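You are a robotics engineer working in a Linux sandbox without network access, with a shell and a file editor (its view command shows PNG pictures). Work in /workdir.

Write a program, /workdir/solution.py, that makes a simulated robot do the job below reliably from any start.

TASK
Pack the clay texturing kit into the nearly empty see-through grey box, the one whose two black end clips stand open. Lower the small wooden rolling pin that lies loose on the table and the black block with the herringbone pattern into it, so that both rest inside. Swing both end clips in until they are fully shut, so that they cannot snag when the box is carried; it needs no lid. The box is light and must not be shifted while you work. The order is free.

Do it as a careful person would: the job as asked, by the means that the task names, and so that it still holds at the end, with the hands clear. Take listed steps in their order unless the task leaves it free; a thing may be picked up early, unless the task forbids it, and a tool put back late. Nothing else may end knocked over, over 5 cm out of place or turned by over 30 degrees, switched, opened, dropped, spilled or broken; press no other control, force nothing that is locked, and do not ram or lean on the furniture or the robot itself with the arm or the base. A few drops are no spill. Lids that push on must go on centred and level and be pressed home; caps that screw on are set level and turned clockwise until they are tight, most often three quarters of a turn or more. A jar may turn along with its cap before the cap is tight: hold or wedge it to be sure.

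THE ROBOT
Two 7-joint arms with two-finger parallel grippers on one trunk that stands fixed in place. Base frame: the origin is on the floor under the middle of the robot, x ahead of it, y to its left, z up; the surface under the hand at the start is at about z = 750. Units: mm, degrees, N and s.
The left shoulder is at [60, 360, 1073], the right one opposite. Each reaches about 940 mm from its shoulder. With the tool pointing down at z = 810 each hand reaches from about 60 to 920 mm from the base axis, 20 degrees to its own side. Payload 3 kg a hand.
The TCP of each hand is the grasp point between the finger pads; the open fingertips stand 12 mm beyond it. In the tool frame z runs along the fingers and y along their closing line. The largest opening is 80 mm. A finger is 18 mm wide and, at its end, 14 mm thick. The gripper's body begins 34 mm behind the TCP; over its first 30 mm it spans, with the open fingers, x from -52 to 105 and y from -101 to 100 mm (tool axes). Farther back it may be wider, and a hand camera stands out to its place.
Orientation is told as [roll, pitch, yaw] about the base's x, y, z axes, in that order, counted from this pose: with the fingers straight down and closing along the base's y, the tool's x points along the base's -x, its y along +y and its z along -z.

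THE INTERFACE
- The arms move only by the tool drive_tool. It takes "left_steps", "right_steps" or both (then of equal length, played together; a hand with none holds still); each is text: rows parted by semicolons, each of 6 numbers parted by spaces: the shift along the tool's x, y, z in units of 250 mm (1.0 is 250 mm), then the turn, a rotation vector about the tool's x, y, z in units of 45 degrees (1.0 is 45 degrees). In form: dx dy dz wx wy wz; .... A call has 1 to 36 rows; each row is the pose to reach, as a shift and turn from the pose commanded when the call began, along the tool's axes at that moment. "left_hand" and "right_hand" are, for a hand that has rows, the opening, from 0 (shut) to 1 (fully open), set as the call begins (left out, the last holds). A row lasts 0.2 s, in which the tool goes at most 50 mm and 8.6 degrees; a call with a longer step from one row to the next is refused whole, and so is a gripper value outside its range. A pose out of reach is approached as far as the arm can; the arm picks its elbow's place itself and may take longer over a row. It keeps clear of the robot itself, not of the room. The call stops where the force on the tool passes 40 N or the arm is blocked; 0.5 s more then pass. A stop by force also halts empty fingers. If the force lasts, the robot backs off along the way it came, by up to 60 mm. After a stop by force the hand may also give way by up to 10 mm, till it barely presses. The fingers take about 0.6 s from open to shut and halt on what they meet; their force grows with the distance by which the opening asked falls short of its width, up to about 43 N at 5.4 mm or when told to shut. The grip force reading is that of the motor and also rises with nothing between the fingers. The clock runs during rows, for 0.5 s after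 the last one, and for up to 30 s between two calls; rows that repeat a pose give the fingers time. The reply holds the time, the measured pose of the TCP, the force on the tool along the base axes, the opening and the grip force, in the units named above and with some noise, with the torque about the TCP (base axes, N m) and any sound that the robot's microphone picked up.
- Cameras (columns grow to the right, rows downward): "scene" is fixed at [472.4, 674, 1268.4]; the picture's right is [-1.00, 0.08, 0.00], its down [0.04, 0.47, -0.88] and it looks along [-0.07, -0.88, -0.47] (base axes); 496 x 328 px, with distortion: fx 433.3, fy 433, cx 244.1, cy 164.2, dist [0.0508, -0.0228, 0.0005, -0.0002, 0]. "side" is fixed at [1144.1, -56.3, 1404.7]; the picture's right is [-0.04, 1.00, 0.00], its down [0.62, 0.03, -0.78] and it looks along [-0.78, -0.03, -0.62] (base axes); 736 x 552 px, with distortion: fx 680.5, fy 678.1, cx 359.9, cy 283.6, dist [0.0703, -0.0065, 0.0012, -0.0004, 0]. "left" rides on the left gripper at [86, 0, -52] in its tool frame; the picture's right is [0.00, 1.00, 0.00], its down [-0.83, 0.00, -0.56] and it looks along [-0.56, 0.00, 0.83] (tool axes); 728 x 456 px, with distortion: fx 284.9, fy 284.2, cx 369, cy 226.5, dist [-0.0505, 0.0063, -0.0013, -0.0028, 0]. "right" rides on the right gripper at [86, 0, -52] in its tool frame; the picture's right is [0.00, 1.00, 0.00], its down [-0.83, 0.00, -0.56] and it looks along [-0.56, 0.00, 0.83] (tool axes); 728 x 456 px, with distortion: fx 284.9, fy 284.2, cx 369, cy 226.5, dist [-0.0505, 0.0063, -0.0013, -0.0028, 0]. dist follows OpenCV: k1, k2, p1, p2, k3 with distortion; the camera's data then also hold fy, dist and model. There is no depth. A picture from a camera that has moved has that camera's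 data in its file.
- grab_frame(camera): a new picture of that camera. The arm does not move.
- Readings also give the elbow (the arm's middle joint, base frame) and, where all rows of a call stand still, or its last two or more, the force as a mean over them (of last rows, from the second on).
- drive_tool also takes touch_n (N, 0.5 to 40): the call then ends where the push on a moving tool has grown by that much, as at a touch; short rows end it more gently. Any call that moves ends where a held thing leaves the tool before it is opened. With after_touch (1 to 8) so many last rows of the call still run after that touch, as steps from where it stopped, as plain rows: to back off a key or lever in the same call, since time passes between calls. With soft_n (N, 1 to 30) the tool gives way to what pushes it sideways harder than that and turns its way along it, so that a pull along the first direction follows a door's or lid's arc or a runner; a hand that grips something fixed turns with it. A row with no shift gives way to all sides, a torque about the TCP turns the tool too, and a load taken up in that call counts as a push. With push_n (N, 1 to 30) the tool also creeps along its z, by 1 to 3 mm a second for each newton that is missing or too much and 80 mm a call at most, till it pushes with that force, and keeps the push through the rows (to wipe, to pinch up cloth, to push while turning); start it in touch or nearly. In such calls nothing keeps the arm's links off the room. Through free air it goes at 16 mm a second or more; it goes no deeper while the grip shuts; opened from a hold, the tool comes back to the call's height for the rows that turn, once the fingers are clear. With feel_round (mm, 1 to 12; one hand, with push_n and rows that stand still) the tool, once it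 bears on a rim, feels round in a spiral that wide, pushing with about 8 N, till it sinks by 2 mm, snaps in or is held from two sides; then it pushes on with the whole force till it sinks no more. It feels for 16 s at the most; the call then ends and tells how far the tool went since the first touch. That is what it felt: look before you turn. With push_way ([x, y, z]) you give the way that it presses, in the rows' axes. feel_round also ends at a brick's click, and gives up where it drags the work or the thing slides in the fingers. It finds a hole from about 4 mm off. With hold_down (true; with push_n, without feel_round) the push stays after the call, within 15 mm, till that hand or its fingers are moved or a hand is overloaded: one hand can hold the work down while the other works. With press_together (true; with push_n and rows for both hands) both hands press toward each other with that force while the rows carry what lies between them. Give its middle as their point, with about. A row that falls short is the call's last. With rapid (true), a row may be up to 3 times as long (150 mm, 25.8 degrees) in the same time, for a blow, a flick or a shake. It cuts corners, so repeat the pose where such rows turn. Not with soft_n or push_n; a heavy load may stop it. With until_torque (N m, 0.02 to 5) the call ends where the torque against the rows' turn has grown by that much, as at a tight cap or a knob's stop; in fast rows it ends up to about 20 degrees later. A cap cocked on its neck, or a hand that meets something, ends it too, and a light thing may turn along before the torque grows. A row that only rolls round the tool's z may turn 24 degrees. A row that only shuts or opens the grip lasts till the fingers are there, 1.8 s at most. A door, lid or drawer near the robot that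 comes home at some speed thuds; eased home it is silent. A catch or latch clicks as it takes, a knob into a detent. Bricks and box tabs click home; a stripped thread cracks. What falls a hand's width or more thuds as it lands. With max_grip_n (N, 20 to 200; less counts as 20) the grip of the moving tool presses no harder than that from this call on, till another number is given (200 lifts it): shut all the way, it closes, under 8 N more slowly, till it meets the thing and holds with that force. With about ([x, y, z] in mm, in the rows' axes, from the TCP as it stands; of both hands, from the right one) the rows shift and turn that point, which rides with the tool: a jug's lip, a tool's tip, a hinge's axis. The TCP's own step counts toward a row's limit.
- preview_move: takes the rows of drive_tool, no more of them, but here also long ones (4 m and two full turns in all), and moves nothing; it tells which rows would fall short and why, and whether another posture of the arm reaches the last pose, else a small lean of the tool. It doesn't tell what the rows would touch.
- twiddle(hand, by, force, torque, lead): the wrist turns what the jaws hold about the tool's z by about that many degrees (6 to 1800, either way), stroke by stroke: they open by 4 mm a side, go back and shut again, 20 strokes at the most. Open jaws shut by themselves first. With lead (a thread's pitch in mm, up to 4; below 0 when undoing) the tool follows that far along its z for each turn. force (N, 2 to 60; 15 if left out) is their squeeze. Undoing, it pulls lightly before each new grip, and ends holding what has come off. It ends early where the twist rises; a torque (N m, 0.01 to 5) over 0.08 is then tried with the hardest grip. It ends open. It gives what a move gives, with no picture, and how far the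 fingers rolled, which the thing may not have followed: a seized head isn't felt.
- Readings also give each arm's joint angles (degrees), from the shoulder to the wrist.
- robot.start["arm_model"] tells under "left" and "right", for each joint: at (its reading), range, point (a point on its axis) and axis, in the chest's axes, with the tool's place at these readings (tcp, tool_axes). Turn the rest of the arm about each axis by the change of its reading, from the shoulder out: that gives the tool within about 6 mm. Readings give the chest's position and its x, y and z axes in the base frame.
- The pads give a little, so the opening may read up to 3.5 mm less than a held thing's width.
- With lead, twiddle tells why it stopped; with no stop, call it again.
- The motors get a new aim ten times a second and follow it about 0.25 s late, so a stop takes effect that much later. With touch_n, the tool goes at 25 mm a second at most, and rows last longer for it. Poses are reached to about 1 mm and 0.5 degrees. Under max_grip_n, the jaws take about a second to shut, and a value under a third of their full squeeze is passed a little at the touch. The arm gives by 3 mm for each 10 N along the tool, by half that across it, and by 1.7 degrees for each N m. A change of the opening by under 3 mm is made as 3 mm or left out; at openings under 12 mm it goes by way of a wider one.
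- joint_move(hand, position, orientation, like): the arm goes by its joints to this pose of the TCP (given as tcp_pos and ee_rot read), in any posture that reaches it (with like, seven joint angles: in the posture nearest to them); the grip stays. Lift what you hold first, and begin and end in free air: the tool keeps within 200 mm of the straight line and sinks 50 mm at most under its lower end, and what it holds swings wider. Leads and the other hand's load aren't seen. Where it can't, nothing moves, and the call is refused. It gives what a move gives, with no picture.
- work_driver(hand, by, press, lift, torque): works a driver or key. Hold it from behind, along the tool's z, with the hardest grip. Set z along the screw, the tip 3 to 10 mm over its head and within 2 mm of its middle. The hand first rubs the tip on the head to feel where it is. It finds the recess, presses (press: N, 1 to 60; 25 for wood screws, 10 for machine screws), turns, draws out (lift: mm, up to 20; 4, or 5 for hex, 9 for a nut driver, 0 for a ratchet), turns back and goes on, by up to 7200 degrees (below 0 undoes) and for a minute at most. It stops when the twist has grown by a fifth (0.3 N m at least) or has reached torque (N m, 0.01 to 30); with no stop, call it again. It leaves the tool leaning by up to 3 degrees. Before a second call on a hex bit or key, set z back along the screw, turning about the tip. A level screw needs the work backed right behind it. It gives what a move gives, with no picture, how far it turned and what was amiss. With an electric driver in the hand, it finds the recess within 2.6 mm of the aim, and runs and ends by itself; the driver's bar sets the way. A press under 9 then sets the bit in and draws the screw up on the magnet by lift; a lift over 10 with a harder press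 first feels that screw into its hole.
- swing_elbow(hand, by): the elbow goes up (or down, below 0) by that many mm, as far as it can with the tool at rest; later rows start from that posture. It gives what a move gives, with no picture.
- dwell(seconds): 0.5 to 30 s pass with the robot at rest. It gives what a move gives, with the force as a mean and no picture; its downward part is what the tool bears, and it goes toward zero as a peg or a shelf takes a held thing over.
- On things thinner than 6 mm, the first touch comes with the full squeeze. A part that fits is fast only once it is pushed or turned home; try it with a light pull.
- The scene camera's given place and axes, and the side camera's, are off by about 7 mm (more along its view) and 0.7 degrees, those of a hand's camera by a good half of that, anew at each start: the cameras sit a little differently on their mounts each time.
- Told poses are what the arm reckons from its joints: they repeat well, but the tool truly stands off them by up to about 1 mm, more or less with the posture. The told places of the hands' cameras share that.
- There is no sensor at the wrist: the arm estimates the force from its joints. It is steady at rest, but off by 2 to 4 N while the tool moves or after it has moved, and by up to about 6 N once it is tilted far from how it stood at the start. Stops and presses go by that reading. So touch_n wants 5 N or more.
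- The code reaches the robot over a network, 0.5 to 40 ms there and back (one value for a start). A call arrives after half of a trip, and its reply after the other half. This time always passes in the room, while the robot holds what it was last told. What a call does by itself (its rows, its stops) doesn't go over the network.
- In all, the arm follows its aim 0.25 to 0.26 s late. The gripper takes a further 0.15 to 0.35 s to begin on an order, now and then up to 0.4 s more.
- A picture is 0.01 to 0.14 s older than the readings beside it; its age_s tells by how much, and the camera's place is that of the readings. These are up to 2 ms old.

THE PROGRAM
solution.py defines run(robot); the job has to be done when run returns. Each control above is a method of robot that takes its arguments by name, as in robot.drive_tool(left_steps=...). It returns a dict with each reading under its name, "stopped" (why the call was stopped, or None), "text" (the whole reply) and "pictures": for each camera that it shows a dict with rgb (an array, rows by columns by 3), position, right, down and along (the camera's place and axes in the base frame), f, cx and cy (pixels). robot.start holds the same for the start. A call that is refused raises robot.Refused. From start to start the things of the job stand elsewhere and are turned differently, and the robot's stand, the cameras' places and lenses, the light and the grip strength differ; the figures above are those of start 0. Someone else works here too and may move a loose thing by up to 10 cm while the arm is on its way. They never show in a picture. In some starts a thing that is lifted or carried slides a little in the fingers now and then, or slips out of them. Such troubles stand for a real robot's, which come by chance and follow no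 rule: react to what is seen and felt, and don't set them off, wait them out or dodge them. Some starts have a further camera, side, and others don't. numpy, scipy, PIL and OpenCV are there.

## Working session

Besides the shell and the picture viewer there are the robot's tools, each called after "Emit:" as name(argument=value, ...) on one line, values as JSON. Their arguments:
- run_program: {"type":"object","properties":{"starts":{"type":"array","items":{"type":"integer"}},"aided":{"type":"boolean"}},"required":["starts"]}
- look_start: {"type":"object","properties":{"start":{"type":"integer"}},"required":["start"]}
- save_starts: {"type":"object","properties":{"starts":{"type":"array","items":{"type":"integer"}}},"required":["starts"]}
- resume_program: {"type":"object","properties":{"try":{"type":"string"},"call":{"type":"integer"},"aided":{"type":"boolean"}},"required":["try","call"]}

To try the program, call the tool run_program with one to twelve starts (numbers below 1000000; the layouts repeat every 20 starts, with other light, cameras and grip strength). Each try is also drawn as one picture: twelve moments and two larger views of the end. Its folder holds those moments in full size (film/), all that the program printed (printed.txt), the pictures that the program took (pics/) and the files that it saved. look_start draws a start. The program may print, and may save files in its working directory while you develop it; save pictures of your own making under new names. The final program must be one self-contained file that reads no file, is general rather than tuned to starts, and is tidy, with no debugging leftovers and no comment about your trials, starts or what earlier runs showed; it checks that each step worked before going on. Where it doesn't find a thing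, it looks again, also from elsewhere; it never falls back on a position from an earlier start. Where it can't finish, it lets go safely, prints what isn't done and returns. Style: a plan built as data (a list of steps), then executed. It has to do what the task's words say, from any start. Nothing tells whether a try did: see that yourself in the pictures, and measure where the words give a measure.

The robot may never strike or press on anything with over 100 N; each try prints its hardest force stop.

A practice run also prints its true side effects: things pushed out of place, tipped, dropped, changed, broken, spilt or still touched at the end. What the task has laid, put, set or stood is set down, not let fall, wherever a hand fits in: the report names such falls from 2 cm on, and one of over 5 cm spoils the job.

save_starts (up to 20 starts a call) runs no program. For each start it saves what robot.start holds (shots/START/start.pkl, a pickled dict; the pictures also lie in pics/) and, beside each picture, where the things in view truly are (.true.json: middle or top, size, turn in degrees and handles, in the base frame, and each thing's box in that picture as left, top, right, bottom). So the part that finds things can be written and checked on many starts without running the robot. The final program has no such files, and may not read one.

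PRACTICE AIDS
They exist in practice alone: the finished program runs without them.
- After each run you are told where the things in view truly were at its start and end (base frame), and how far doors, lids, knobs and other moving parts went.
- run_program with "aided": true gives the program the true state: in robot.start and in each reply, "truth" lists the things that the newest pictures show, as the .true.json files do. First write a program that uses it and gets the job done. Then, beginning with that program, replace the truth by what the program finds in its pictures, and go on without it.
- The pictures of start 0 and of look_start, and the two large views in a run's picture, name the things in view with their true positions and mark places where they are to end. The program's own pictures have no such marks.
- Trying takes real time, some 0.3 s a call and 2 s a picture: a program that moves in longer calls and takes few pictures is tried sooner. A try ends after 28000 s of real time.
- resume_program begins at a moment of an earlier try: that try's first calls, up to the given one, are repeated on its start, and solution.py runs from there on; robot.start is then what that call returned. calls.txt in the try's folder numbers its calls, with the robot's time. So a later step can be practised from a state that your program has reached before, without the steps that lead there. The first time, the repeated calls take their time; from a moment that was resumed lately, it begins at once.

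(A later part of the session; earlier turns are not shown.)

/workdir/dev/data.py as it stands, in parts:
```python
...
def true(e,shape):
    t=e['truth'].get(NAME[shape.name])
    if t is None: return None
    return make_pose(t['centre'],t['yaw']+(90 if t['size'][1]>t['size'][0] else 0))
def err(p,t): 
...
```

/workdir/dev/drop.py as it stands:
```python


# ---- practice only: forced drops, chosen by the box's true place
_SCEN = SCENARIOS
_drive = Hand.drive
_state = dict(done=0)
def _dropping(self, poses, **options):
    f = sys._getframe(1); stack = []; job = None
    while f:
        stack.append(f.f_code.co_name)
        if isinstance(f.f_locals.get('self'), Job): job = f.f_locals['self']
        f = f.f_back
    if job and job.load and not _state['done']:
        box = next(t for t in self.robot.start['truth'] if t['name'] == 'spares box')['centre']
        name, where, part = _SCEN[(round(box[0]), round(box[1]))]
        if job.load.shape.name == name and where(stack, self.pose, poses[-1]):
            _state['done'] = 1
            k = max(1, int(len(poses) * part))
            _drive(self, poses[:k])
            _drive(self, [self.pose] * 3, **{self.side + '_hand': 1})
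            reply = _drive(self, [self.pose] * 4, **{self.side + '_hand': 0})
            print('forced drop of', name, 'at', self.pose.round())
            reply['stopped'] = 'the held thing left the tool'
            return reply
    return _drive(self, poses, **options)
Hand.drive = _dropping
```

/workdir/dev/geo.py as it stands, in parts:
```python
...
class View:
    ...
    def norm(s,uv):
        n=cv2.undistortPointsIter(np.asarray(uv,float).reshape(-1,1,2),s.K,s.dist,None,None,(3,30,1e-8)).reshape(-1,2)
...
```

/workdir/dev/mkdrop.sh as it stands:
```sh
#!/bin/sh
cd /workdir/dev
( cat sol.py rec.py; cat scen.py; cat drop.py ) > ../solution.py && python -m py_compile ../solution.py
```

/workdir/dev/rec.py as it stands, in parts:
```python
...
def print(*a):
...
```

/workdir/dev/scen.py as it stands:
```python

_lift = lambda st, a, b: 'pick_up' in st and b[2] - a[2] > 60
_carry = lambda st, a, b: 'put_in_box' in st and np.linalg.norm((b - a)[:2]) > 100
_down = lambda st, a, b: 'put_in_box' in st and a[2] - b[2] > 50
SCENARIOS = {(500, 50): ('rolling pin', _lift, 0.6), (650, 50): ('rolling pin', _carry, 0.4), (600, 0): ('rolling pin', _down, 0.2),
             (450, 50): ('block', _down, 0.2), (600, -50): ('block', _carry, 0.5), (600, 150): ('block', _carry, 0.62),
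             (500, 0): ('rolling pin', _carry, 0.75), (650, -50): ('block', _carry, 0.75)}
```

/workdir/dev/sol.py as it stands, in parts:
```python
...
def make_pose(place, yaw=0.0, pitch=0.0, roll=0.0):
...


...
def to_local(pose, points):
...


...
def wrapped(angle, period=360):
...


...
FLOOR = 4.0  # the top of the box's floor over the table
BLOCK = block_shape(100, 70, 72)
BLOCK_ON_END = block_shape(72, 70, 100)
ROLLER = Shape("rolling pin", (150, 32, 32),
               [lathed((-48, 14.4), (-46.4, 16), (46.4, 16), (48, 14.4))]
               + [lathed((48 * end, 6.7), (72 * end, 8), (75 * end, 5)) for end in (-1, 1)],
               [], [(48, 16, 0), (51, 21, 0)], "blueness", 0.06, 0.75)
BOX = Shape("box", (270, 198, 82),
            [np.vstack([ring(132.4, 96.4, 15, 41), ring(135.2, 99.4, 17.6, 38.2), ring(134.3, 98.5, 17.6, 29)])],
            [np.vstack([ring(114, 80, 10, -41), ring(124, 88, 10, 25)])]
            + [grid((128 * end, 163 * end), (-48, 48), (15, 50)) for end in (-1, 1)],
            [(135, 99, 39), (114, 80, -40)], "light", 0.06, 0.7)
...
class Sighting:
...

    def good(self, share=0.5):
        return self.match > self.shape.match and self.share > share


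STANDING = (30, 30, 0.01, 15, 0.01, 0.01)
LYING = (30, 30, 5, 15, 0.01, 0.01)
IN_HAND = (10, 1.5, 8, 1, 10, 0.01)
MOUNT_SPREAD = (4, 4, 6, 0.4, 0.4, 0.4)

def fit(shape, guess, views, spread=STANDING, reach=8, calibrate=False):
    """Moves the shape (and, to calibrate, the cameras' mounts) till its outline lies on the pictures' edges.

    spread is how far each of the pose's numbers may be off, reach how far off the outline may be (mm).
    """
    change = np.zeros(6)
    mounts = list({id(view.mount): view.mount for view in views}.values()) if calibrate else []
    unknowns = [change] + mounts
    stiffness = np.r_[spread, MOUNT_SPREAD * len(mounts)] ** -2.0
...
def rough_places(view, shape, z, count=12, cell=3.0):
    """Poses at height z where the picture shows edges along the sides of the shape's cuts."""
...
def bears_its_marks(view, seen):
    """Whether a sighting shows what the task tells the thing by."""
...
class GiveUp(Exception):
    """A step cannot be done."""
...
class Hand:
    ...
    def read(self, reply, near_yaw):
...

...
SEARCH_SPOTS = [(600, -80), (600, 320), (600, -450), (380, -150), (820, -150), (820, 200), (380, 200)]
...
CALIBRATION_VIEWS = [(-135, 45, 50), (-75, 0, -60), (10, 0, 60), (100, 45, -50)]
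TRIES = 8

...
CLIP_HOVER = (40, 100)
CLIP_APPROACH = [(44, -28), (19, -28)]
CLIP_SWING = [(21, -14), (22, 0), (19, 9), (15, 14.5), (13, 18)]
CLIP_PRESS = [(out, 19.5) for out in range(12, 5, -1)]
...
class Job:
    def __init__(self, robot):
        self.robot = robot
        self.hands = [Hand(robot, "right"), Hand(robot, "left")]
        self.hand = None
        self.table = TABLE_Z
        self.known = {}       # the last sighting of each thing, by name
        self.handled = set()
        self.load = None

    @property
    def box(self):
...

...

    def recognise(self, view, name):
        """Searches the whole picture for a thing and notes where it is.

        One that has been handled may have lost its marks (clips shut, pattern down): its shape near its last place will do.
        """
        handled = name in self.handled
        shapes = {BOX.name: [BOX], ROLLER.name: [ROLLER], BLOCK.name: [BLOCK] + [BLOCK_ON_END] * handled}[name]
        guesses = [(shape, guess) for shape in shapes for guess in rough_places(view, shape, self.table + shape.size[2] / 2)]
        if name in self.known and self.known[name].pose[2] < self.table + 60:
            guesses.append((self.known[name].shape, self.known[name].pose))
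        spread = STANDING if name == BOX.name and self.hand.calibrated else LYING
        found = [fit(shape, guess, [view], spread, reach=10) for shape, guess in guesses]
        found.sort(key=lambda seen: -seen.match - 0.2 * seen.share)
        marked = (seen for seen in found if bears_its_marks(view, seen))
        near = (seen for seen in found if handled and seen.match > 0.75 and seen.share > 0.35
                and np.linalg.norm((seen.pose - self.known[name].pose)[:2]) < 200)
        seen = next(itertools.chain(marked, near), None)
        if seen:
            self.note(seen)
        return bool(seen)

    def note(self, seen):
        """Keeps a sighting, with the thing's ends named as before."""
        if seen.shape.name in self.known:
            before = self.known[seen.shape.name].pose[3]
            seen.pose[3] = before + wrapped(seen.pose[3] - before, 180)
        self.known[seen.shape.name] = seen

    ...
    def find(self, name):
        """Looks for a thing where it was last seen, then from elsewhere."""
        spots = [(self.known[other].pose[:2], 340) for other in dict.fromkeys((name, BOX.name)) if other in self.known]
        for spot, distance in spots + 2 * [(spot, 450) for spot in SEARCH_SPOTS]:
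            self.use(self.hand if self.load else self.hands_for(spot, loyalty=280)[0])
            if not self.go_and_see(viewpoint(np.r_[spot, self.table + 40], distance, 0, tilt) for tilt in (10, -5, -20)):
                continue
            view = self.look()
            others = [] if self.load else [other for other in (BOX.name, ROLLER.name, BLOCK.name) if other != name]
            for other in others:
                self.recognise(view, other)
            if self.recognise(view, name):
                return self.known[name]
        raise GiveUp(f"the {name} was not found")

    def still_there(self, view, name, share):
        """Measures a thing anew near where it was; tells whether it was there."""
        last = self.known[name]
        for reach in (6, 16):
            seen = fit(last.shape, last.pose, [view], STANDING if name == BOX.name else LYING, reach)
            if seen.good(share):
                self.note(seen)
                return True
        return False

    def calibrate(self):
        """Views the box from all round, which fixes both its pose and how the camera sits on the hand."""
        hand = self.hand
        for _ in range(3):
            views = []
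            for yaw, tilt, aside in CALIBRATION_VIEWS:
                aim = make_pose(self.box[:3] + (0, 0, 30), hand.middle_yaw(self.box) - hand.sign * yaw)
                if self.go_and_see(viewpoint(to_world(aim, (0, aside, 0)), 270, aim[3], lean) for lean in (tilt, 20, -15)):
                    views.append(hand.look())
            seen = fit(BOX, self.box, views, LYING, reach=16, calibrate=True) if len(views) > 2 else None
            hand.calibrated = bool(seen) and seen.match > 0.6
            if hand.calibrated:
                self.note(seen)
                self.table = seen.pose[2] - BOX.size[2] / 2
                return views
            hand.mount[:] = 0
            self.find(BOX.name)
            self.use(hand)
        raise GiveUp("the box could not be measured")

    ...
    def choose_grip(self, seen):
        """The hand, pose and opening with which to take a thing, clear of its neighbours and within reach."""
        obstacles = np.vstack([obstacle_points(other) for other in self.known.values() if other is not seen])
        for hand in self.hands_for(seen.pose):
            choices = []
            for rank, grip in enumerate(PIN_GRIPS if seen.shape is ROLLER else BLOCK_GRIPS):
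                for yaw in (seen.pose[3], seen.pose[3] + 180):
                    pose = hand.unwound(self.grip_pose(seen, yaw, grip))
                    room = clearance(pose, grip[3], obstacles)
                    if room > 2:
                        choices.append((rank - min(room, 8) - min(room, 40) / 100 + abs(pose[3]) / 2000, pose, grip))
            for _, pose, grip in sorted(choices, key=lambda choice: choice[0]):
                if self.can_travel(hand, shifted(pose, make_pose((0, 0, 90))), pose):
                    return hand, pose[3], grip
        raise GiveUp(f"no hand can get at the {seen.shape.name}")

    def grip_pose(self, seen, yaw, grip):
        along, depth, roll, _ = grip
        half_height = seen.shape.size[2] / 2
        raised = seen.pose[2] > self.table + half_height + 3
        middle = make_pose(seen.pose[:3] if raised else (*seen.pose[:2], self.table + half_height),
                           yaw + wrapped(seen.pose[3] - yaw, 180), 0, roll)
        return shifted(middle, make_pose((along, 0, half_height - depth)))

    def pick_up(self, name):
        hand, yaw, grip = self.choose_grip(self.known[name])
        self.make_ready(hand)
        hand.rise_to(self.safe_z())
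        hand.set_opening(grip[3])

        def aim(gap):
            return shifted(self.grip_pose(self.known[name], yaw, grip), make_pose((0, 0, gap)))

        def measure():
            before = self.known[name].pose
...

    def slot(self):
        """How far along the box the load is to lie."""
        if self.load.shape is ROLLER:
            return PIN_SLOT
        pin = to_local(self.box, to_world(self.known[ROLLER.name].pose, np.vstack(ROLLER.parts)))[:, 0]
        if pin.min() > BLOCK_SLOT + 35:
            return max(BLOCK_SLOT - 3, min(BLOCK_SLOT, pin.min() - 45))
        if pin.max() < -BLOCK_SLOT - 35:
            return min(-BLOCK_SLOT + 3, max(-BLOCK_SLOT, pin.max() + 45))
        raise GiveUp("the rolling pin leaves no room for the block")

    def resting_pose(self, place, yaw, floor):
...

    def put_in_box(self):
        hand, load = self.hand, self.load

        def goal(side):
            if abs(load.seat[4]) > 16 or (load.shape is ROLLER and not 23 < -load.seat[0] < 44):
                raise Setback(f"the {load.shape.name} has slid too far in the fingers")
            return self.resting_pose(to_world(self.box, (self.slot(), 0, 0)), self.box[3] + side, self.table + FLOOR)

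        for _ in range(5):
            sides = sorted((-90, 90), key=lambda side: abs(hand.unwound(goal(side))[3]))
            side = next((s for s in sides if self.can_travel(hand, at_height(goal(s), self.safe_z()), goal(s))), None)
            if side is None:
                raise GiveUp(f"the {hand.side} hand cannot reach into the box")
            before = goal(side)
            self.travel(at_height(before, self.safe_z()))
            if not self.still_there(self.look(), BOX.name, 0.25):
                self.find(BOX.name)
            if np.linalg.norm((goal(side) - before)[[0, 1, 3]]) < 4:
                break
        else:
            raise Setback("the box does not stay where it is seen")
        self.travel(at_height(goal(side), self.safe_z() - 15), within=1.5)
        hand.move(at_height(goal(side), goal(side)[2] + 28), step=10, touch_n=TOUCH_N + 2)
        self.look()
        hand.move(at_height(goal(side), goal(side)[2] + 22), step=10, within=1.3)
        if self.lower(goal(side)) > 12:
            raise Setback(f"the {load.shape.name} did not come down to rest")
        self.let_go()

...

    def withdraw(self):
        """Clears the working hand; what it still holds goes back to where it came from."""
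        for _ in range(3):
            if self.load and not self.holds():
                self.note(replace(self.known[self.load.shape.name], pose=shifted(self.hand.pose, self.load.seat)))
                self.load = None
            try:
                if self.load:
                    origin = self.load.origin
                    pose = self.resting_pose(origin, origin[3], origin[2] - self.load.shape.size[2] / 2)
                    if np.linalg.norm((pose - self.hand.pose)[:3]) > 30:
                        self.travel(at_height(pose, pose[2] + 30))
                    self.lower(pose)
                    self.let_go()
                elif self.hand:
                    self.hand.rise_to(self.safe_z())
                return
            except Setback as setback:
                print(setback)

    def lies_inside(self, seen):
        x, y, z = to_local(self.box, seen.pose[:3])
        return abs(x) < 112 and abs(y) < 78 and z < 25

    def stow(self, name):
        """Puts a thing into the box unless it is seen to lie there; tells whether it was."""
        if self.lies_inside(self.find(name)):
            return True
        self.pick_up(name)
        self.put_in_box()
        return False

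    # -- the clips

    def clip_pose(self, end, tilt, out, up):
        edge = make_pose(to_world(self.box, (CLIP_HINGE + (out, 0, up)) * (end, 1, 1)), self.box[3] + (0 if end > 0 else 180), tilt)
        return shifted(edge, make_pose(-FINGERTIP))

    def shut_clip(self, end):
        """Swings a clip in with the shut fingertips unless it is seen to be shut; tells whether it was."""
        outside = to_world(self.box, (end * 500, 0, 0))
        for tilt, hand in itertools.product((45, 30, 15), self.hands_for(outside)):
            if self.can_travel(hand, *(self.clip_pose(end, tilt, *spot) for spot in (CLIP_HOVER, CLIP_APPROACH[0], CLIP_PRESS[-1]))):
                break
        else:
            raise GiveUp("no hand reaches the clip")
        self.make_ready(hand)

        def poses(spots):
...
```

```bash
cd /workdir/dev; cat > clipv.py <<'EOF'
import sys,pickle,glob,numpy as np
np.set_printoptions(suppress=True,precision=1,linewidth=220)
L=pickle.load(open(glob.glob('/workdir/runs/*'+sys.argv[1])[-1]+'/log.pkl','rb'))
for e in L:
    if 'shut_clip' not in e.get('stack',[]) or 'calibrate' in e['stack']: continue
    o=e['out']; s=e['side']
    if e['kind']=='grab_frame': print(e['n'],'look',[(t['name'][7:],t['centre'][:2],t.get('turned') or t.get('joint') or '') for t in o.get('truth',[]) if 'spares' in t['name']])
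    elif e['kind']=='drive_tool' and o[s+'_tcp_pos'][2]<880: print('  ',e['n'],np.array(o[s+'_tcp_pos']),np.array(o[s+'_ft_force']),o.get('heard',''))
EOF
python clipv.py 010_start26;  T=1 python lv.py 010_start26 | grep -B3 -A0 'row 6' | cut -c1-200; cat ../runs/010_start26/calls.txt | sed -n 130,134p | cut -c1-150
```

```text
129 look [('box', [600.0, -43.0], ''), ('box front clip', [601.0, -193.0], ''), ('box back clip', [599.0, 108.0], '')]
132 look [('box', [600.0, -43.0], ''), ('box front clip', [601.0, -193.0], ''), ('box back clip', [599.0, 108.0], '')]
135 look [('box', [600.0, -43.0], ''), ('box front clip', [601.0, -193.0], ''), ('box back clip', [599.0, 108.0], '')]
   136 [ 600.2 -214.7  788.2] [ 1.2  1.2 -0.9] 
   137 [ 600.1 -209.4  834.4] [ 1.4  2.1 -1.3] 
   138 [ 600.2 -208.   835.7] [ 1.2  1.9 -0.6] 
   139 [ 600.7 -207.6  836.1] [ 0.8  1.6 -0.2] 
   140 [ 600.3 -206.   836. ] [ 2.  -0.3  1.9] 
   141 [ 600.4 -205.7  834.9] [2.  0.4 2.4] 
   142 [ 599.7 -203.3  835.3] [1.9 0.6 0.6] 
   143 [ 599.7 -203.3  835.3] [1.7 0.8 0.5] 
   144 [ 600.5 -202.   836.2] [2.4 0.8 0.4] 
148 look [('box', [600.0, -33.0], ''), ('box front clip', [601.0, -183.0], ''), ('box back clip', [600.0, 118.0], '')]
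151 look [('box', [600.0, -33.0], ''), ('box front clip', [601.0, -183.0], ''), ('box back clip', [600.0, 118.0], '')]
   152 [ 601.1 -203.9  787.7] [1.4 1.5 0. ] 
   153 [ 599.8 -199.5  834.4] [ 1.1  2.1 -2.3] 
   154 [ 601.1 -197.7  835.3] [ 1.3  1.8 -2.4] 
   155 [ 599.5 -196.7  835.2] [ 2.1  1.8 -2. ] 
   156 [ 600.1 -196.1  836.3] [ 1.   2.1 -1.3] click
160 look [('box', [600.0, -33.0], ''), ('box front clip', [601.0, -171.0], ''), ('box back clip', [600.0, 118.0], '')]
178 look [('box', [600.0, -33.0], ''), ('box front clip', [601.0, -171.0], ''), ('box back clip', [600.0, 118.0], '')]
   179 [598.  138.1 789. ] [1.2 2.4 2.5] 
   180 [597.7 131.3 834.9] [2.5 2.6 0.7] 
   181 [598.7 130.8 836.3] [2.9 3.2 0.2] 
   182 [597.4 129.3 836.2] [3.2 4.4 1.4] click
186 look [('box', [600.0, -33.0], ''), ('box front clip', [601.0, -171.0], ''), ('box back clip', [600.0, 106.0], '')]
57 96s r pick_up/grip/_dropping [ 619.9 -351.   808.2   89.8   -0.1   -0.1] o70 [1 1 2]  
58 97s r pick_up/rise_to/move/_dropping [ 620.1 -351.5  822.2   89.8   -0.1   -0.1] o70 [ 1  1 -5]  
59    look r pick_up Tblock [ 620. -351.  800.  -90.] t0 | Trolli [601. -38. 770.   0.] t0 seat [  0.6   0.5 -22.7   0.3]
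60 99s r pick_up/rise_to/move/_dropping [ 619.9 -351.4  914.9   89.8   -0.3   -0.2] o36 [ 0  1 -1] stopped in row 6 (right hand): the held thing left the tool; 
   >> trying again: the right hand was stopped: stopped in row 6 (right hand): the held thing left the tool; the com
130 199.3 s preview_move
131 205.2 s drive_tool
132 205.2 s grab_frame
133 206.6 s preview_move
134 212.5 s drive_tool
```

```bash
cd /workdir/dev; python - <<'EOF'
s=open('sol.py').read()
def rep(a,b,n=1):
    global s
    assert s.count(a)==n,(a,s.count(a))
    s=s.replace(a,b)
rep('''CLIP_APPROACH = [(44, -28), (19, -28)]
CLIP_SWING = [(21, -14), (22, 0), (19, 9), (15, 14.5), (13, 18)]''','''CLIP_APPROACH = [(44, -31), (9, -31)]
CLIP_SWING = [(11, -22), (15.5, -15), (18, -6), (18, 7), (15, 14.5), (13, 18)]''')
open('sol.py','w').write(s)
EOF
sh mkdrop.sh
```

```text
(no output)
```

Emit:
run_program(starts=[26,28], aided=true)

```text
start 26: the program ran to its end; ended at 253 s after 150 calls; force stops 0; side effects: none; picture: runs/011_start26/film.png
truly, at the start (base frame, mm): thick wooden roller middle [790.0, -275.0, 766.0], turned -90.0 degrees; spares box middle [600.0, -50.0, 791.0], turned 0.0 degrees; black pattern block middle [620.0, -350.0, 786.0], turned -90.0 degrees; spares box front clip middle [600.0, -201.0, 821.0], turned to 60.4 degrees (shut 0.0, open 120.0); spares box back clip middle [600.0, 101.0, 821.0], turned to 60.4 degrees (shut 0.0, open 120.0); black kidney rib middle [590.0, 18.0, 756.0]; kitchen scale tare button middle [768.0, 19.0, 769.0], slid to -0.0 (shut 0.0, open 2.0)
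truly, at the end (base frame, mm): thick wooden roller middle [600.0, -35.0, 770.0], turned 0.0 degrees; spares box middle [600.0, -41.0, 791.0], turned -1.0 degrees; black pattern block middle [598.0, -96.0, 790.0], turned -1.0 degrees; spares box front clip middle [599.0, -179.0, 829.0], turned to 0.0 degrees (shut 0.0, open 120.0); spares box back clip middle [601.0, 97.0, 829.0], turned to 0.0 degrees (shut 0.0, open 120.0)
truly, parts that move: spares box front clip turns from 0 (shut) to 120 (open) degrees: 60.4 at the start, 0 to 66.1 on the way, 0 at the end; spares box back clip turns from 0 (shut) to 120 (open) degrees: 60.4 at the start, 0 to 60.9 on the way, 0 at the end; kitchen scale tare button slides from 0 (shut) to 2 (open) mm: -0 at the start, -0 to -0 on the way, -0 at the end; lilac turntable turns from 0 (shut) to 360 (open) degrees: -0 at the start, -0 to -0 on the way, -0 at the end
trying again: the block is no longer where it was seen
forced drop of block at [ 597. -269.  931.  -46.    0.    0.]
trying again: the right hand was stopped: the held thing left the tool

start 28: the program ran to its end; ended at 241 s after 152 calls; force stops 0; side effects: none; picture: runs/011_start28/film.png
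truly, at the start (base frame, mm): thick wooden roller middle [790.0, -75.0, 766.0], turned -90.0 degrees; spares box middle [600.0, 150.0, 791.0], turned 0.0 degrees; black pattern block middle [620.0, -150.0, 786.0], turned -90.0 degrees; spares box front clip middle [600.0, -1.0, 821.0], turned to 60.4 degrees (shut 0.0, open 120.0); spares box back clip middle [600.0, 301.0, 821.0], turned to 60.4 degrees (shut 0.0, open 120.0); black kidney rib middle [590.0, 218.0, 756.0]; kitchen scale tare button middle [768.0, 219.0, 769.0], slid to -0.0 (shut 0.0, open 2.0); rubber stamp middle [770.0, 530.0, 789.0], turned -90.0 degrees; kitchen scale middle [850.0, 280.0, 759.0], turned -86.0 degrees; wooden stirring stick middle [800.0, 160.0, 754.0], turned 0.0 degrees; leopard spotted pot middle [847.0, -437.0, 845.0], turned -90.0 degrees
truly, at the end (base frame, mm): thick wooden roller middle [601.0, 162.0, 770.0], turned 1.0 degrees; spares box middle [600.0, 153.0, 791.0], turned 0.0 degrees; black pattern block middle [600.0, 98.0, 789.0], turned 180.0 degrees; spares box front clip middle [600.0, 15.0, 829.0], turned to 0.0 degrees (shut 0.0, open 120.0); spares box back clip middle [600.0, 291.0, 829.0], turned to 0.0 degrees (shut 0.0, open 120.0); blank tile middle [550.0, -600.0, 754.0], turned -90.0 degrees; black kidney rib middle [590.0, 221.0, 756.0]
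truly, parts that move: spares box front clip turns from 0 (shut) to 120 (open) degrees: 60.4 at the start, 0 to 120 on the way, 0 at the end; spares box back clip turns from 0 (shut) to 120 (open) degrees: 60.4 at the start, 0 to 61.1 on the way, 0 at the end; kitchen scale tare button slides from 0 (shut) to 2 (open) mm: -0 at the start, -0 to -0 on the way, -0 at the end; lilac turntable turns from 0 (shut) to 360 (open) degrees: -0 at the start, -0 to -0 on the way, -0 at the end
forced drop of block at [606.  13. 929.  29.  -0.  -0.]
trying again: the right hand was stopped: the held thing left the tool
```

```bash
cd /workdir/dev; python clipv.py 011_start26; python clipv.py 011_start28 | grep look
```

```text
108 look [('box', [600.0, -41.0], ''), ('box front clip', [598.0, -192.0], ''), ('box back clip', [602.0, 110.0], '')]
   109 [ 598.1 -202.4  785.4] [ 2.7  0.6 -0.5] 
   110 [ 597.2 -206.5  834.3] [ 1.3  1.8 -2.2] 
   111 [ 598.5 -206.5  835.3] [ 0.9  2.2 -1.6] 
   112 [ 597.4 -204.2  835.4] [ 1.3  1.4 -1. ] 
   113 [ 597.3 -204.3  835.3] [ 1.4  1.4 -1. ] 
   114 [ 598.5 -202.8  835.9] [ 1.   1.8 -0.7] click
118 look [('box', [600.0, -41.0], ''), ('box front clip', [599.0, -179.0], ''), ('box back clip', [602.0, 110.0], '')]
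136 look [('box', [600.0, -41.0], ''), ('box front clip', [599.0, -179.0], ''), ('box back clip', [602.0, 110.0], '')]
   137 [600.5 119.2 785.5] [3.1 2.6 1.3] 
   138 [600.2 123.6 834.3] [2.  2.8 0.6] 
   139 [600.5 122.2 836.2] [1.6 1.9 0. ] click
143 look [('box', [600.0, -41.0], ''), ('box front clip', [599.0, -179.0], ''), ('box back clip', [601.0, 97.0], '')]
103 look [('box', [600.0, 152.0], ''), ('box front clip', [600.0, 2.0], ''), ('box back clip', [600.0, 303.0], '')]
114 look [('box', [600.0, 153.0], ''), ('box front clip', [600.0, 15.0], ''), ('box back clip', [600.0, 304.0], '')]
132 look [('box', [600.0, 153.0], ''), ('box front clip', [600.0, 15.0], ''), ('box back clip', [600.0, 304.0], '')]
139 look [('box', [600.0, 153.0], ''), ('box front clip', [600.0, 15.0], ''), ('box back clip', [600.0, 291.0], '')]
```

```bash
cd /workdir/dev; cp sol.py sol_v2.py; python - <<'EOF'
s=open('sol.py').read()
def rep(a,b,n=1):
    global s
    assert s.count(a)==n,(a,s.count(a))
    s=s.replace(a,b)
rep('''    def good(self, share=0.5):
        return self.match > self.shape.match and self.share > share
''','''    def good(self, share=0.5, slack=0.0):
        return self.match > self.shape.match - slack and self.share > share
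''')
rep('''STANDING = (30, 30, 0.01, 15, 0.01, 0.01)
LYING = (30, 30, 5, 15, 0.01, 0.01)
''','''# How far each of a pose's numbers may be off.
KNOWN_HEIGHT = (30, 30, 0.01, 15, 0.01, 0.01)
NEAR_HEIGHT = (30, 30, 1.5, 15, 0.01, 0.01)
ANY_HEIGHT = (30, 30, 5, 15, 0.01, 0.01)
''')
rep('def fit(shape, guess, views, spread=STANDING, reach=8','def fit(shape, guess, views, spread, reach=8')
rep('''        self.handled = set()
''','''        self.handled = set()
        self.regrips = {}     # how often a thing that was lost may still be taken up again inside the box
''')
a=s.index('    def recognise(self'); b=s.index('    def note(self')
s=s[:a]+'''    def spread(self, name):
        if not self.hand.calibrated:
            return ANY_HEIGHT
        return KNOWN_HEIGHT if name == BOX.name else NEAR_HEIGHT

    def slack(self, seen):
        """How much less of a thing's outline has to show; the black block is hard to tell from the grey box."""
        return 0.22 if seen.shape.name == BLOCK.name and self.lies_inside(seen) else 0.0

    def lies_inside(self, seen):
        x, y, z = to_local(self.box, seen.pose[:3])
        return abs(x) < 112 and abs(y) < 78 and z < 25

    def recognise(self, view, name):
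        """Searches the whole picture for a thing and notes where it is.

        One that has been handled may have lost its marks (clips shut, pattern down): its shape near its last place will do.
        """
        handled = name in self.handled
        shapes = {BOX.name: [BOX], ROLLER.name: [ROLLER], BLOCK.name: [BLOCK] + [BLOCK_ON_END] * handled}[name]
        guesses = [(shape, guess) for shape in shapes for guess in rough_places(view, shape, self.table + shape.size[2] / 2)]
        if name in self.known and self.known[name].pose[2] < self.table + 60:
            guesses.append((self.known[name].shape, self.known[name].pose))
        found = [fit(shape, guess, [view], self.spread(name), reach=10) for shape, guess in guesses]
        found.sort(key=lambda seen: -seen.match - 0.2 * seen.share)
        marked = (seen for seen in found if bears_its_marks(view, seen))
        near = (seen for seen in found if handled and seen.match > 0.75 - self.slack(seen) and seen.share > 0.35
                and np.linalg.norm((seen.pose - self.known[name].pose)[:2]) < 200)
        seen = next(itertools.chain(marked, near), None)
        if seen:
            self.note(seen)
        return bool(seen)

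'''+s[b:]
rep('''        spots = [(self.known[other].pose[:2], 340) for other in dict.fromkeys((name, BOX.name)) if other in self.known]
        for spot, distance in spots + 2 * [(spot, 450) for spot in SEARCH_SPOTS]:
''','''        spots = [(self.known[other].pose[:2], 340, 22) for other in dict.fromkeys((name, BOX.name)) if other in self.known]
        for spot, distance, tilt in spots + 2 * [(spot, 450, 10) for spot in SEARCH_SPOTS]:
''')
rep('''distance, 0, tilt) for tilt in (10, -5, -20)):''','''distance, 0, lean) for lean in range(tilt, -25, -14)):''')
rep('''        for reach in (6, 16):
            seen = fit(last.shape, last.pose, [view], STANDING if name == BOX.name else LYING, reach)
            if seen.good(share):
                self.note(seen)
                return True
        return False
''','''        seen = max((fit(last.shape, last.pose, [view], self.spread(name), reach) for reach in (6, 16)), key=lambda seen: seen.match)
        there = seen.good(share, self.slack(seen))
        if there:
            self.note(seen)
        return there
''')
rep('views, LYING, reach=16','views, ANY_HEIGHT, reach=16')
rep('''        """The hand, pose and opening with which to take a thing, clear of its neighbours and within reach."""''',
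'''        """The hand, yaw and grip with which to take a thing, clear of its neighbours and within reach, if there is one."""''')
rep('''        raise GiveUp(f"no hand can get at the {seen.shape.name}")
''','''        return None
''')
rep('''        raised = seen.pose[2] > self.table + half_height + 3
        middle = make_pose(seen.pose[:3] if raised else (*seen.pose[:2], self.table + half_height),
                           yaw + wrapped(seen.pose[3] - yaw, 180), 0, roll)
''','''        resting = self.table + FLOOR * self.lies_inside(seen) + half_height
        z = seen.pose[2] if seen.pose[2] > resting + 3 else resting
        middle = make_pose((*seen.pose[:2], z), yaw + wrapped(seen.pose[3] - yaw, 180), 0, roll)
''')
rep('''    def pick_up(self, name):
        hand, yaw, grip = self.choose_grip(self.known[name])
''','''    def pick_up(self, name, hand, yaw, grip):
''')
rep('''    def slot(self):
        """How far along the box the load is to lie."""
        if self.load.shape is ROLLER:
''','''    def slot(self, name):
        """How far along the box a thing is to lie, if there is room for it."""
        if name == ROLLER.name:
''')
rep('''        raise GiveUp("the rolling pin leaves no room for the block")
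''','''        return None
''')
rep('def put_in_box(self):','def put_in_box(self, slot):')
rep('(self.slot(), 0, 0)','(slot, 0, 0)')
rep('''                self.load = None
            try:''','''                self.regrips.setdefault(self.load.shape.name, 3)
                self.load = None
            try:''')
a=s.index('    def lies_inside(self, seen):',s.index('def withdraw')); b=s.index('    # -- the clips')
s=s[:a]+'''    def stow(self, name):
        """Puts a thing into the box unless it is seen to lie there; tells whether it was.

        One that has fallen in is taken up and set in its place, where the hand can get at it.
        """
        seen = self.find(name)
        inside = self.lies_inside(seen)
        if inside and not self.regrips.get(name):
            return True
        slot, choice = self.slot(name), self.choose_grip(seen)
        if slot is None or choice is None:
            if inside:
                print(f"the {name} fell into the box and has to stay as it lies")
                self.regrips[name] = 0
                return True
            raise GiveUp(f"no hand can get at the {name}" if choice is None else f"the box has no room for the {name}")
        if inside:
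            self.regrips[name] -= 1
        self.pick_up(name, *choice)
        self.put_in_box(slot)
        self.regrips.pop(name, None)
        return False

'''+s[b:]
rep('TRIES = 8','TRIES = 10')
open('sol.py','w').write(s)
EOF
grep -n 'STANDING\|LYING' sol.py; cat > scen.py <<'EOF'

_lift = lambda st, a, b: 'pick_up' in st and b[2] - a[2] > 60
_carry = lambda st, a, b: 'put_in_box' in st and np.linalg.norm((b - a)[:2]) > 100
_down = lambda st, a, b: 'put_in_box' in st and a[2] - b[2] > 50
SCENARIOS = {(500, 50): ('block', _carry, 0.7), (650, 50): ('block', _carry, 0.8), (600, 0): ('rolling pin', _down, 0.2),
             (450, 50): ('block', _down, 0.2), (600, -50): ('block', _carry, 0.66), (600, 150): ('block', _carry, 0.62),
             (500, 0): ('rolling pin', _carry, 0.75), (650, -50): ('block', _carry, 0.75)}
EOF
sh mkdrop.sh
```

```text
(no output)
```

Emit:
run_program(starts=[20,21,22,24,26,38], aided=true)

```text
start 20: the program ran to its end; ended at 264 s after 180 calls; force stops 0; side effects: pattern block was dropped, not set down; black pattern block was let fall 11 cm into its place; picture: runs/012_start20/film.png
truly, at the start (base frame, mm): thick wooden roller middle [690.0, -175.0, 766.0], turned -90.0 degrees; spares box middle [500.0, 50.0, 791.0], turned 0.0 degrees; black pattern block middle [520.0, -250.0, 786.0], turned -90.0 degrees; spares box front clip middle [500.0, -101.0, 821.0], turned to 60.4 degrees (shut 0.0, open 120.0); spares box back clip middle [500.0, 201.0, 821.0], turned to 60.4 degrees (shut 0.0, open 120.0); black kidney rib middle [490.0, 118.0, 756.0]; kitchen scale tare button middle [668.0, 119.0, 769.0], slid to -0.0 (shut 0.0, open 2.0); kitchen scale middle [750.0, 180.0, 759.0],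 turned -86.0 degrees; leopard spotted pot middle [747.0, -537.0, 845.0], turned -90.0 degrees
truly, at the end (base frame, mm): thick wooden roller middle [499.0, 65.0, 770.0], turned 7.0 degrees; spares box middle [500.0, 48.0, 791.0], turned 0.0 degrees; black pattern block middle [492.0, -7.0, 789.0], turned -151.0 degrees; spares box front clip middle [501.0, -90.0, 829.0], turned to 0.0 degrees (shut 0.0, open 120.0); spares box back clip middle [500.0, 186.0, 829.0], turned to 0.0 degrees (shut 0.0, open 120.0); rubber stamp middle [670.0, 430.0, 789.0], turned -90.0 degrees; leopard spotted pot middle [747.0, -537.0, 845.0], turned -90.0 degrees
truly, parts that move: spares box front clip turns from 0 (shut) to 120 (open) degrees: 60.4 at the start, 0 to 60.9 on the way, 0 at the end; spares box back clip turns from 0 (shut) to 120 (open) degrees: 60.4 at the start, 0 to 64.1 on the way, 0 at the end; kitchen scale tare button slides from 0 (shut) to 2 (open) mm: -0 at the start, -0 to -0 on the way, -0 at the end; lilac turntable turns from 0 (shut) to 360 (open) degrees: -0 at the start, -0 to -0 on the way, -0 at the end
trying again: the right hand fell short of its goal
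forced drop of block at [502. -49. 930.  16.  -0.  -0.]
trying again: the right hand was stopped: the held thing left the tool
trying again: the block is no longer where it was seen
trying again: the block has shifted in the fingers
trying again: the block has shifted in the fingers

start 21: the program ran to its end; ended at 244 s after 154 calls; force stops 0; side effects: pattern block was dropped, not set down; black pattern block was let fall 11 cm into its place; picture: runs/012_start21/film.png
truly, at the start (base frame, mm): thick wooden roller middle [840.0, -175.0, 766.0], turned -90.0 degrees; spares box middle [650.0, 50.0, 791.0], turned 0.0 degrees; black pattern block middle [670.0, -250.0, 786.0], turned -90.0 degrees; spares box front clip middle [650.0, -101.0, 821.0], turned to 60.4 degrees (shut 0.0, open 120.0); spares box back clip middle [650.0, 201.0, 821.0], turned to 60.4 degrees (shut 0.0, open 120.0); black kidney rib middle [640.0, 118.0, 756.0]; kitchen scale tare button middle [818.0, 119.0, 769.0], slid to -0.0 (shut 0.0, open 2.0); rubber stamp middle [820.0, 430.0, 789.0], turned -90.0 degrees
truly, at the end (base frame, mm): thick wooden roller middle [650.0, 67.0, 770.0], turned -4.0 degrees; spares box middle [650.0, 49.0, 791.0], turned 0.0 degrees; black pattern block middle [649.0, -6.0, 790.0], turned 180.0 degrees; spares box front clip middle [650.0, -89.0, 829.0], turned to 0.0 degrees (shut 0.0, open 120.0); spares box back clip middle [650.0, 187.0, 829.0], turned to 0.0 degrees (shut 0.0, open 120.0)
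truly, parts that move: spares box front clip turns from 0 (shut) to 120 (open) degrees: 60.4 at the start, 0 to 60.8 on the way, 0 at the end; spares box back clip turns from 0 (shut) to 120 (open) degrees: 60.4 at the start, 0 to 60.7 on the way, 0 at the end; kitchen scale tare button slides from 0 (shut) to 2 (open) mm: -0 at the start, -0 to -0 on the way, -0 at the end; lilac turntable turns from 0 (shut) to 360 (open) degrees: -0 at the start, -0 to -0 on the way, -0 at the end
trying again: the block is no longer where it was seen
forced drop of block at [642. -30. 930.   9.  -1.  -0.]
trying again: the right hand was stopped: the held thing left the tool

start 22: the program ran to its end; ended at 320 s after 198 calls; force stops 0; side effects: roller was dropped, not set down; picture: runs/012_start22/film.png
truly, at the start (base frame, mm): thick wooden roller middle [790.0, -225.0, 766.0], turned -90.0 degrees; spares box middle [600.0, 0.0, 791.0], turned 0.0 degrees; black pattern block middle [620.0, -300.0, 786.0], turned -90.0 degrees; spares box front clip middle [600.0, -151.0, 821.0], turned to 60.4 degrees (shut 0.0, open 120.0); spares box back clip middle [600.0, 151.0, 821.0], turned to 60.4 degrees (shut 0.0, open 120.0); black kidney rib middle [590.0, 68.0, 756.0]; kitchen scale tare button middle [768.0, 69.0, 769.0], slid to -0.0 (shut 0.0, open 2.0)
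truly, at the end (base frame, mm): thick wooden roller middle [597.0, 122.0, 770.0], turned 0.0 degrees; spares box middle [600.0, 22.0, 791.0], turned 1.0 degrees; black pattern block middle [600.0, -33.0, 790.0], turned -179.0 degrees; spares box front clip middle [602.0, -116.0, 829.0], turned to 0.0 degrees (shut 0.0, open 120.0); spares box back clip middle [597.0, 161.0, 829.0], turned to 0.0 degrees (shut 0.0, open 120.0)
truly, parts that move: spares box front clip turns from 0 (shut) to 120 (open) degrees: 60.4 at the start, 0 to 60.4 on the way, 0 at the end; spares box back clip turns from 0 (shut) to 120 (open) degrees: 60.4 at the start, 0 to 60.5 on the way, 0 at the end; kitchen scale tare button slides from 0 (shut) to 2 (open) mm: -0 at the start, -0 to -0 on the way, -0 at the end; lilac turntable turns from 0 (shut) to 360 (open) degrees: -0 at the start, -0 to -0 on the way, -0 at the end
forced drop of rolling pin at [629.  10. 908.   0.   2.  -0.]
trying again: the right hand was stopped: the held thing left the tool
the rolling pin fell into the box and has to stay as it lies
trying again: the right hand was stopped: stopped in row 7 (right hand): the held thing left the tool; the commanded pose is now the measured one
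trying again: the right hand was stopped: stopped in row 5 (right hand): the held thing left the tool; the commanded pose is now the measured one
trying again: the right hand was stopped: stopped in row 9 (right hand): the held thing left the tool; the commanded pose is now the measured one
trying again: the right hand was stopped: stopped in row 6 (right hand): the held thing left the tool; the commanded pose is now the measured one
trying again: the right hand was stopped: stopped in row 5 (right hand): the held thing left the tool; the commanded pose is now the measured one

start 24: the program ran to its end; ended at 236 s after 143 calls; force stops 0; side effects: pattern block was dropped, not set down; black pattern block was let fall 9 cm into its place; picture: runs/012_start24/film.png
truly, at the start (base frame, mm): thick wooden roller middle [640.0, -175.0, 766.0], turned -90.0 degrees; spares box middle [450.0, 50.0, 791.0], turned 0.0 degrees; black pattern block middle [470.0, -250.0, 786.0], turned -90.0 degrees; spares box front clip middle [450.0, -101.0, 821.0], turned to 60.4 degrees (shut 0.0, open 120.0); spares box back clip middle [450.0, 201.0, 821.0], turned to 60.4 degrees (shut 0.0, open 120.0); leopard spotted pot middle [697.0, -537.0, 845.0], turned -90.0 degrees; kitchen scale middle [700.0, 180.0, 759.0], turned -86.0 degrees; kitchen scale tare button middle [618.0, 119.0, 769.0], slid to -0.0 (shut 0.0, open 2.0); black paint cup middle [800.0, -230.0, 778.0], turned -90.0 degrees; lilac turntable middle [689.0, -554.0, 782.0], turned to -0.0 degrees (shut 0.0, open 360.0); wooden stirring stick middle [650.0, 60.0, 754.0], turned 0.0 degrees; banding wheel middle [689.0, -554.0, 761.0], turned -90.0 degrees; mixing cup middle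 [770.0, -30.0, 778.0], turned -90.0 degrees; rubber stamp middle [620.0, 430.0, 789.0], turned -90.0 degrees; black kidney rib middle [440.0, 118.0, 756.0]
truly, at the end (base frame, mm): thick wooden roller middle [451.0, 60.0, 770.0], turned 0.0 degrees; spares box middle [450.0, 50.0, 791.0], turned 0.0 degrees; black pattern block middle [449.0, -5.0, 790.0], turned -180.0 degrees; spares box front clip middle [450.0, -88.0, 829.0], turned to 0.0 degrees (shut 0.0, open 120.0); spares box back clip middle [450.0, 188.0, 829.0], turned to 0.0 degrees (shut 0.0, open 120.0); rubber stamp middle [620.0, 430.0, 789.0], turned -90.0 degrees; leopard spotted pot middle [697.0, -537.0, 845.0], turned -90.0 degrees; lilac turntable middle [689.0, -554.0, 782.0], turned to -0.0 degrees (shut 0.0, open 360.0); black kidney rib middle [440.0, 118.0, 756.0]
truly, parts that move: spares box front clip turns from 0 (shut) to 120 (open) degrees: 60.4 at the start, 0 to 60.6 on the way, 0 at the end; spares box back clip turns from 0 (shut) to 120 (open) degrees: 60.4 at the start, 0 to 60.6 on the way, 0 at the end; kitchen scale tare button slides from 0 (shut) to 2 (open) mm: -0 at the start, -0 to -0 on the way, -0 at the end; lilac turntable turns from 0 (shut) to 360 (open) degrees: -0 at the start, -0 to -0 on the way, -0 at the end
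forced drop of block at [448.  -6. 908.  -0.  -1.  -0.]
trying again: the right hand was stopped: the held thing left the tool

start 26: the program ran to its end; ended at 235 s after 142 calls; force stops 0; side effects: none; picture: runs/012_start26/film.png
truly, at the start (base frame, mm): thick wooden roller middle [790.0, -275.0, 766.0], turned -90.0 degrees; spares box middle [600.0, -50.0, 791.0], turned 0.0 degrees; black pattern block middle [620.0, -350.0, 786.0], turned -90.0 degrees; spares box front clip middle [600.0, -201.0, 821.0], turned to 60.4 degrees (shut 0.0, open 120.0); spares box back clip middle [600.0, 101.0, 821.0], turned to 60.4 degrees (shut 0.0, open 120.0); black kidney rib middle [590.0, 18.0, 756.0]; kitchen scale tare button middle [768.0, 19.0, 769.0], slid to -0.0 (shut 0.0, open 2.0)
truly, at the end (base frame, mm): thick wooden roller middle [597.0, -23.0, 770.0], turned 24.0 degrees; spares box middle [600.0, -53.0, 791.0], turned 0.0 degrees; black pattern block middle [600.0, -108.0, 789.0], turned 180.0 degrees; spares box front clip middle [600.0, -191.0, 829.0], turned to 0.0 degrees (shut 0.0, open 120.0); spares box back clip middle [600.0, 85.0, 829.0], turned to 0.0 degrees (shut 0.0, open 120.0)
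truly, parts that move: spares box front clip turns from 0 (shut) to 120 (open) degrees: 60.4 at the start, 0 to 82 on the way, 0 at the end; spares box back clip turns from 0 (shut) to 120 (open) degrees: 60.4 at the start, 0 to 61.7 on the way, 0 at the end; kitchen scale tare button slides from 0 (shut) to 2 (open) mm: -0 at the start, -0 to -0 on the way, -0 at the end; lilac turntable turns from 0 (shut) to 360 (open) degrees: -0 at the start, -0 to -0 on the way, -0 at the end
forced drop of block at [ 603. -168.  930.   23.   -0.    0.]
trying again: the right hand was stopped: the held thing left the tool

start 38: the program ran to its end; ended at 237 s after 145 calls; force stops 0; side effects: pattern block was dropped, not set down; black pattern block was let fall 7 cm into its place; picture: runs/012_start38/film.png
truly, at the start (base frame, mm): thick wooden roller middle [840.0, -275.0, 766.0], turned -90.0 degrees; spares box middle [650.0, -50.0, 791.0], turned 0.0 degrees; black pattern block middle [670.0, -350.0, 786.0], turned -90.0 degrees; spares box front clip middle [650.0, -201.0, 821.0], turned to 60.4 degrees (shut 0.0, open 120.0); spares box back clip middle [650.0, 101.0, 821.0], turned to 60.4 degrees (shut 0.0, open 120.0); black kidney rib middle [640.0, 18.0, 756.0]; kitchen scale tare button middle [818.0, 19.0, 769.0], slid to -0.0 (shut 0.0, open 2.0); kitchen scale middle [900.0, 80.0, 759.0], turned -86.0 degrees; wooden stirring stick middle [850.0, -40.0, 754.0], turned 0.0 degrees; rubber stamp middle [820.0, 330.0, 789.0], turned -90.0 degrees
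truly, at the end (base frame, mm): thick wooden roller middle [645.0, 5.0, 770.0], turned 10.0 degrees; spares box middle [650.0, -53.0, 791.0], turned 0.0 degrees; black pattern block middle [649.0, -107.0, 790.0], turned 180.0 degrees; spares box front clip middle [650.0, -191.0, 829.0], turned to 0.0 degrees (shut 0.0, open 120.0); spares box back clip middle [650.0, 86.0, 829.0], turned to 0.0 degrees (shut 0.0, open 120.0)
truly, parts that move: spares box front clip turns from 0 (shut) to 120 (open) degrees: 60.4 at the start, 0 to 60.6 on the way, 0 at the end; spares box back clip turns from 0 (shut) to 120 (open) degrees: 60.4 at the start, 0 to 62.1 on the way, 0 at the end; kitchen scale tare button slides from 0 (shut) to 2 (open) mm: -0 at the start, -0 to -0 on the way, -0 at the end; lilac turntable turns from 0 (shut) to 360 (open) degrees: -0 at the start, -0 to -0 on the way, -0 at the end
forced drop of block at [ 650. -136.  930.   10.   -0.    0.]
trying again: the right hand was stopped: the held thing left the tool
```

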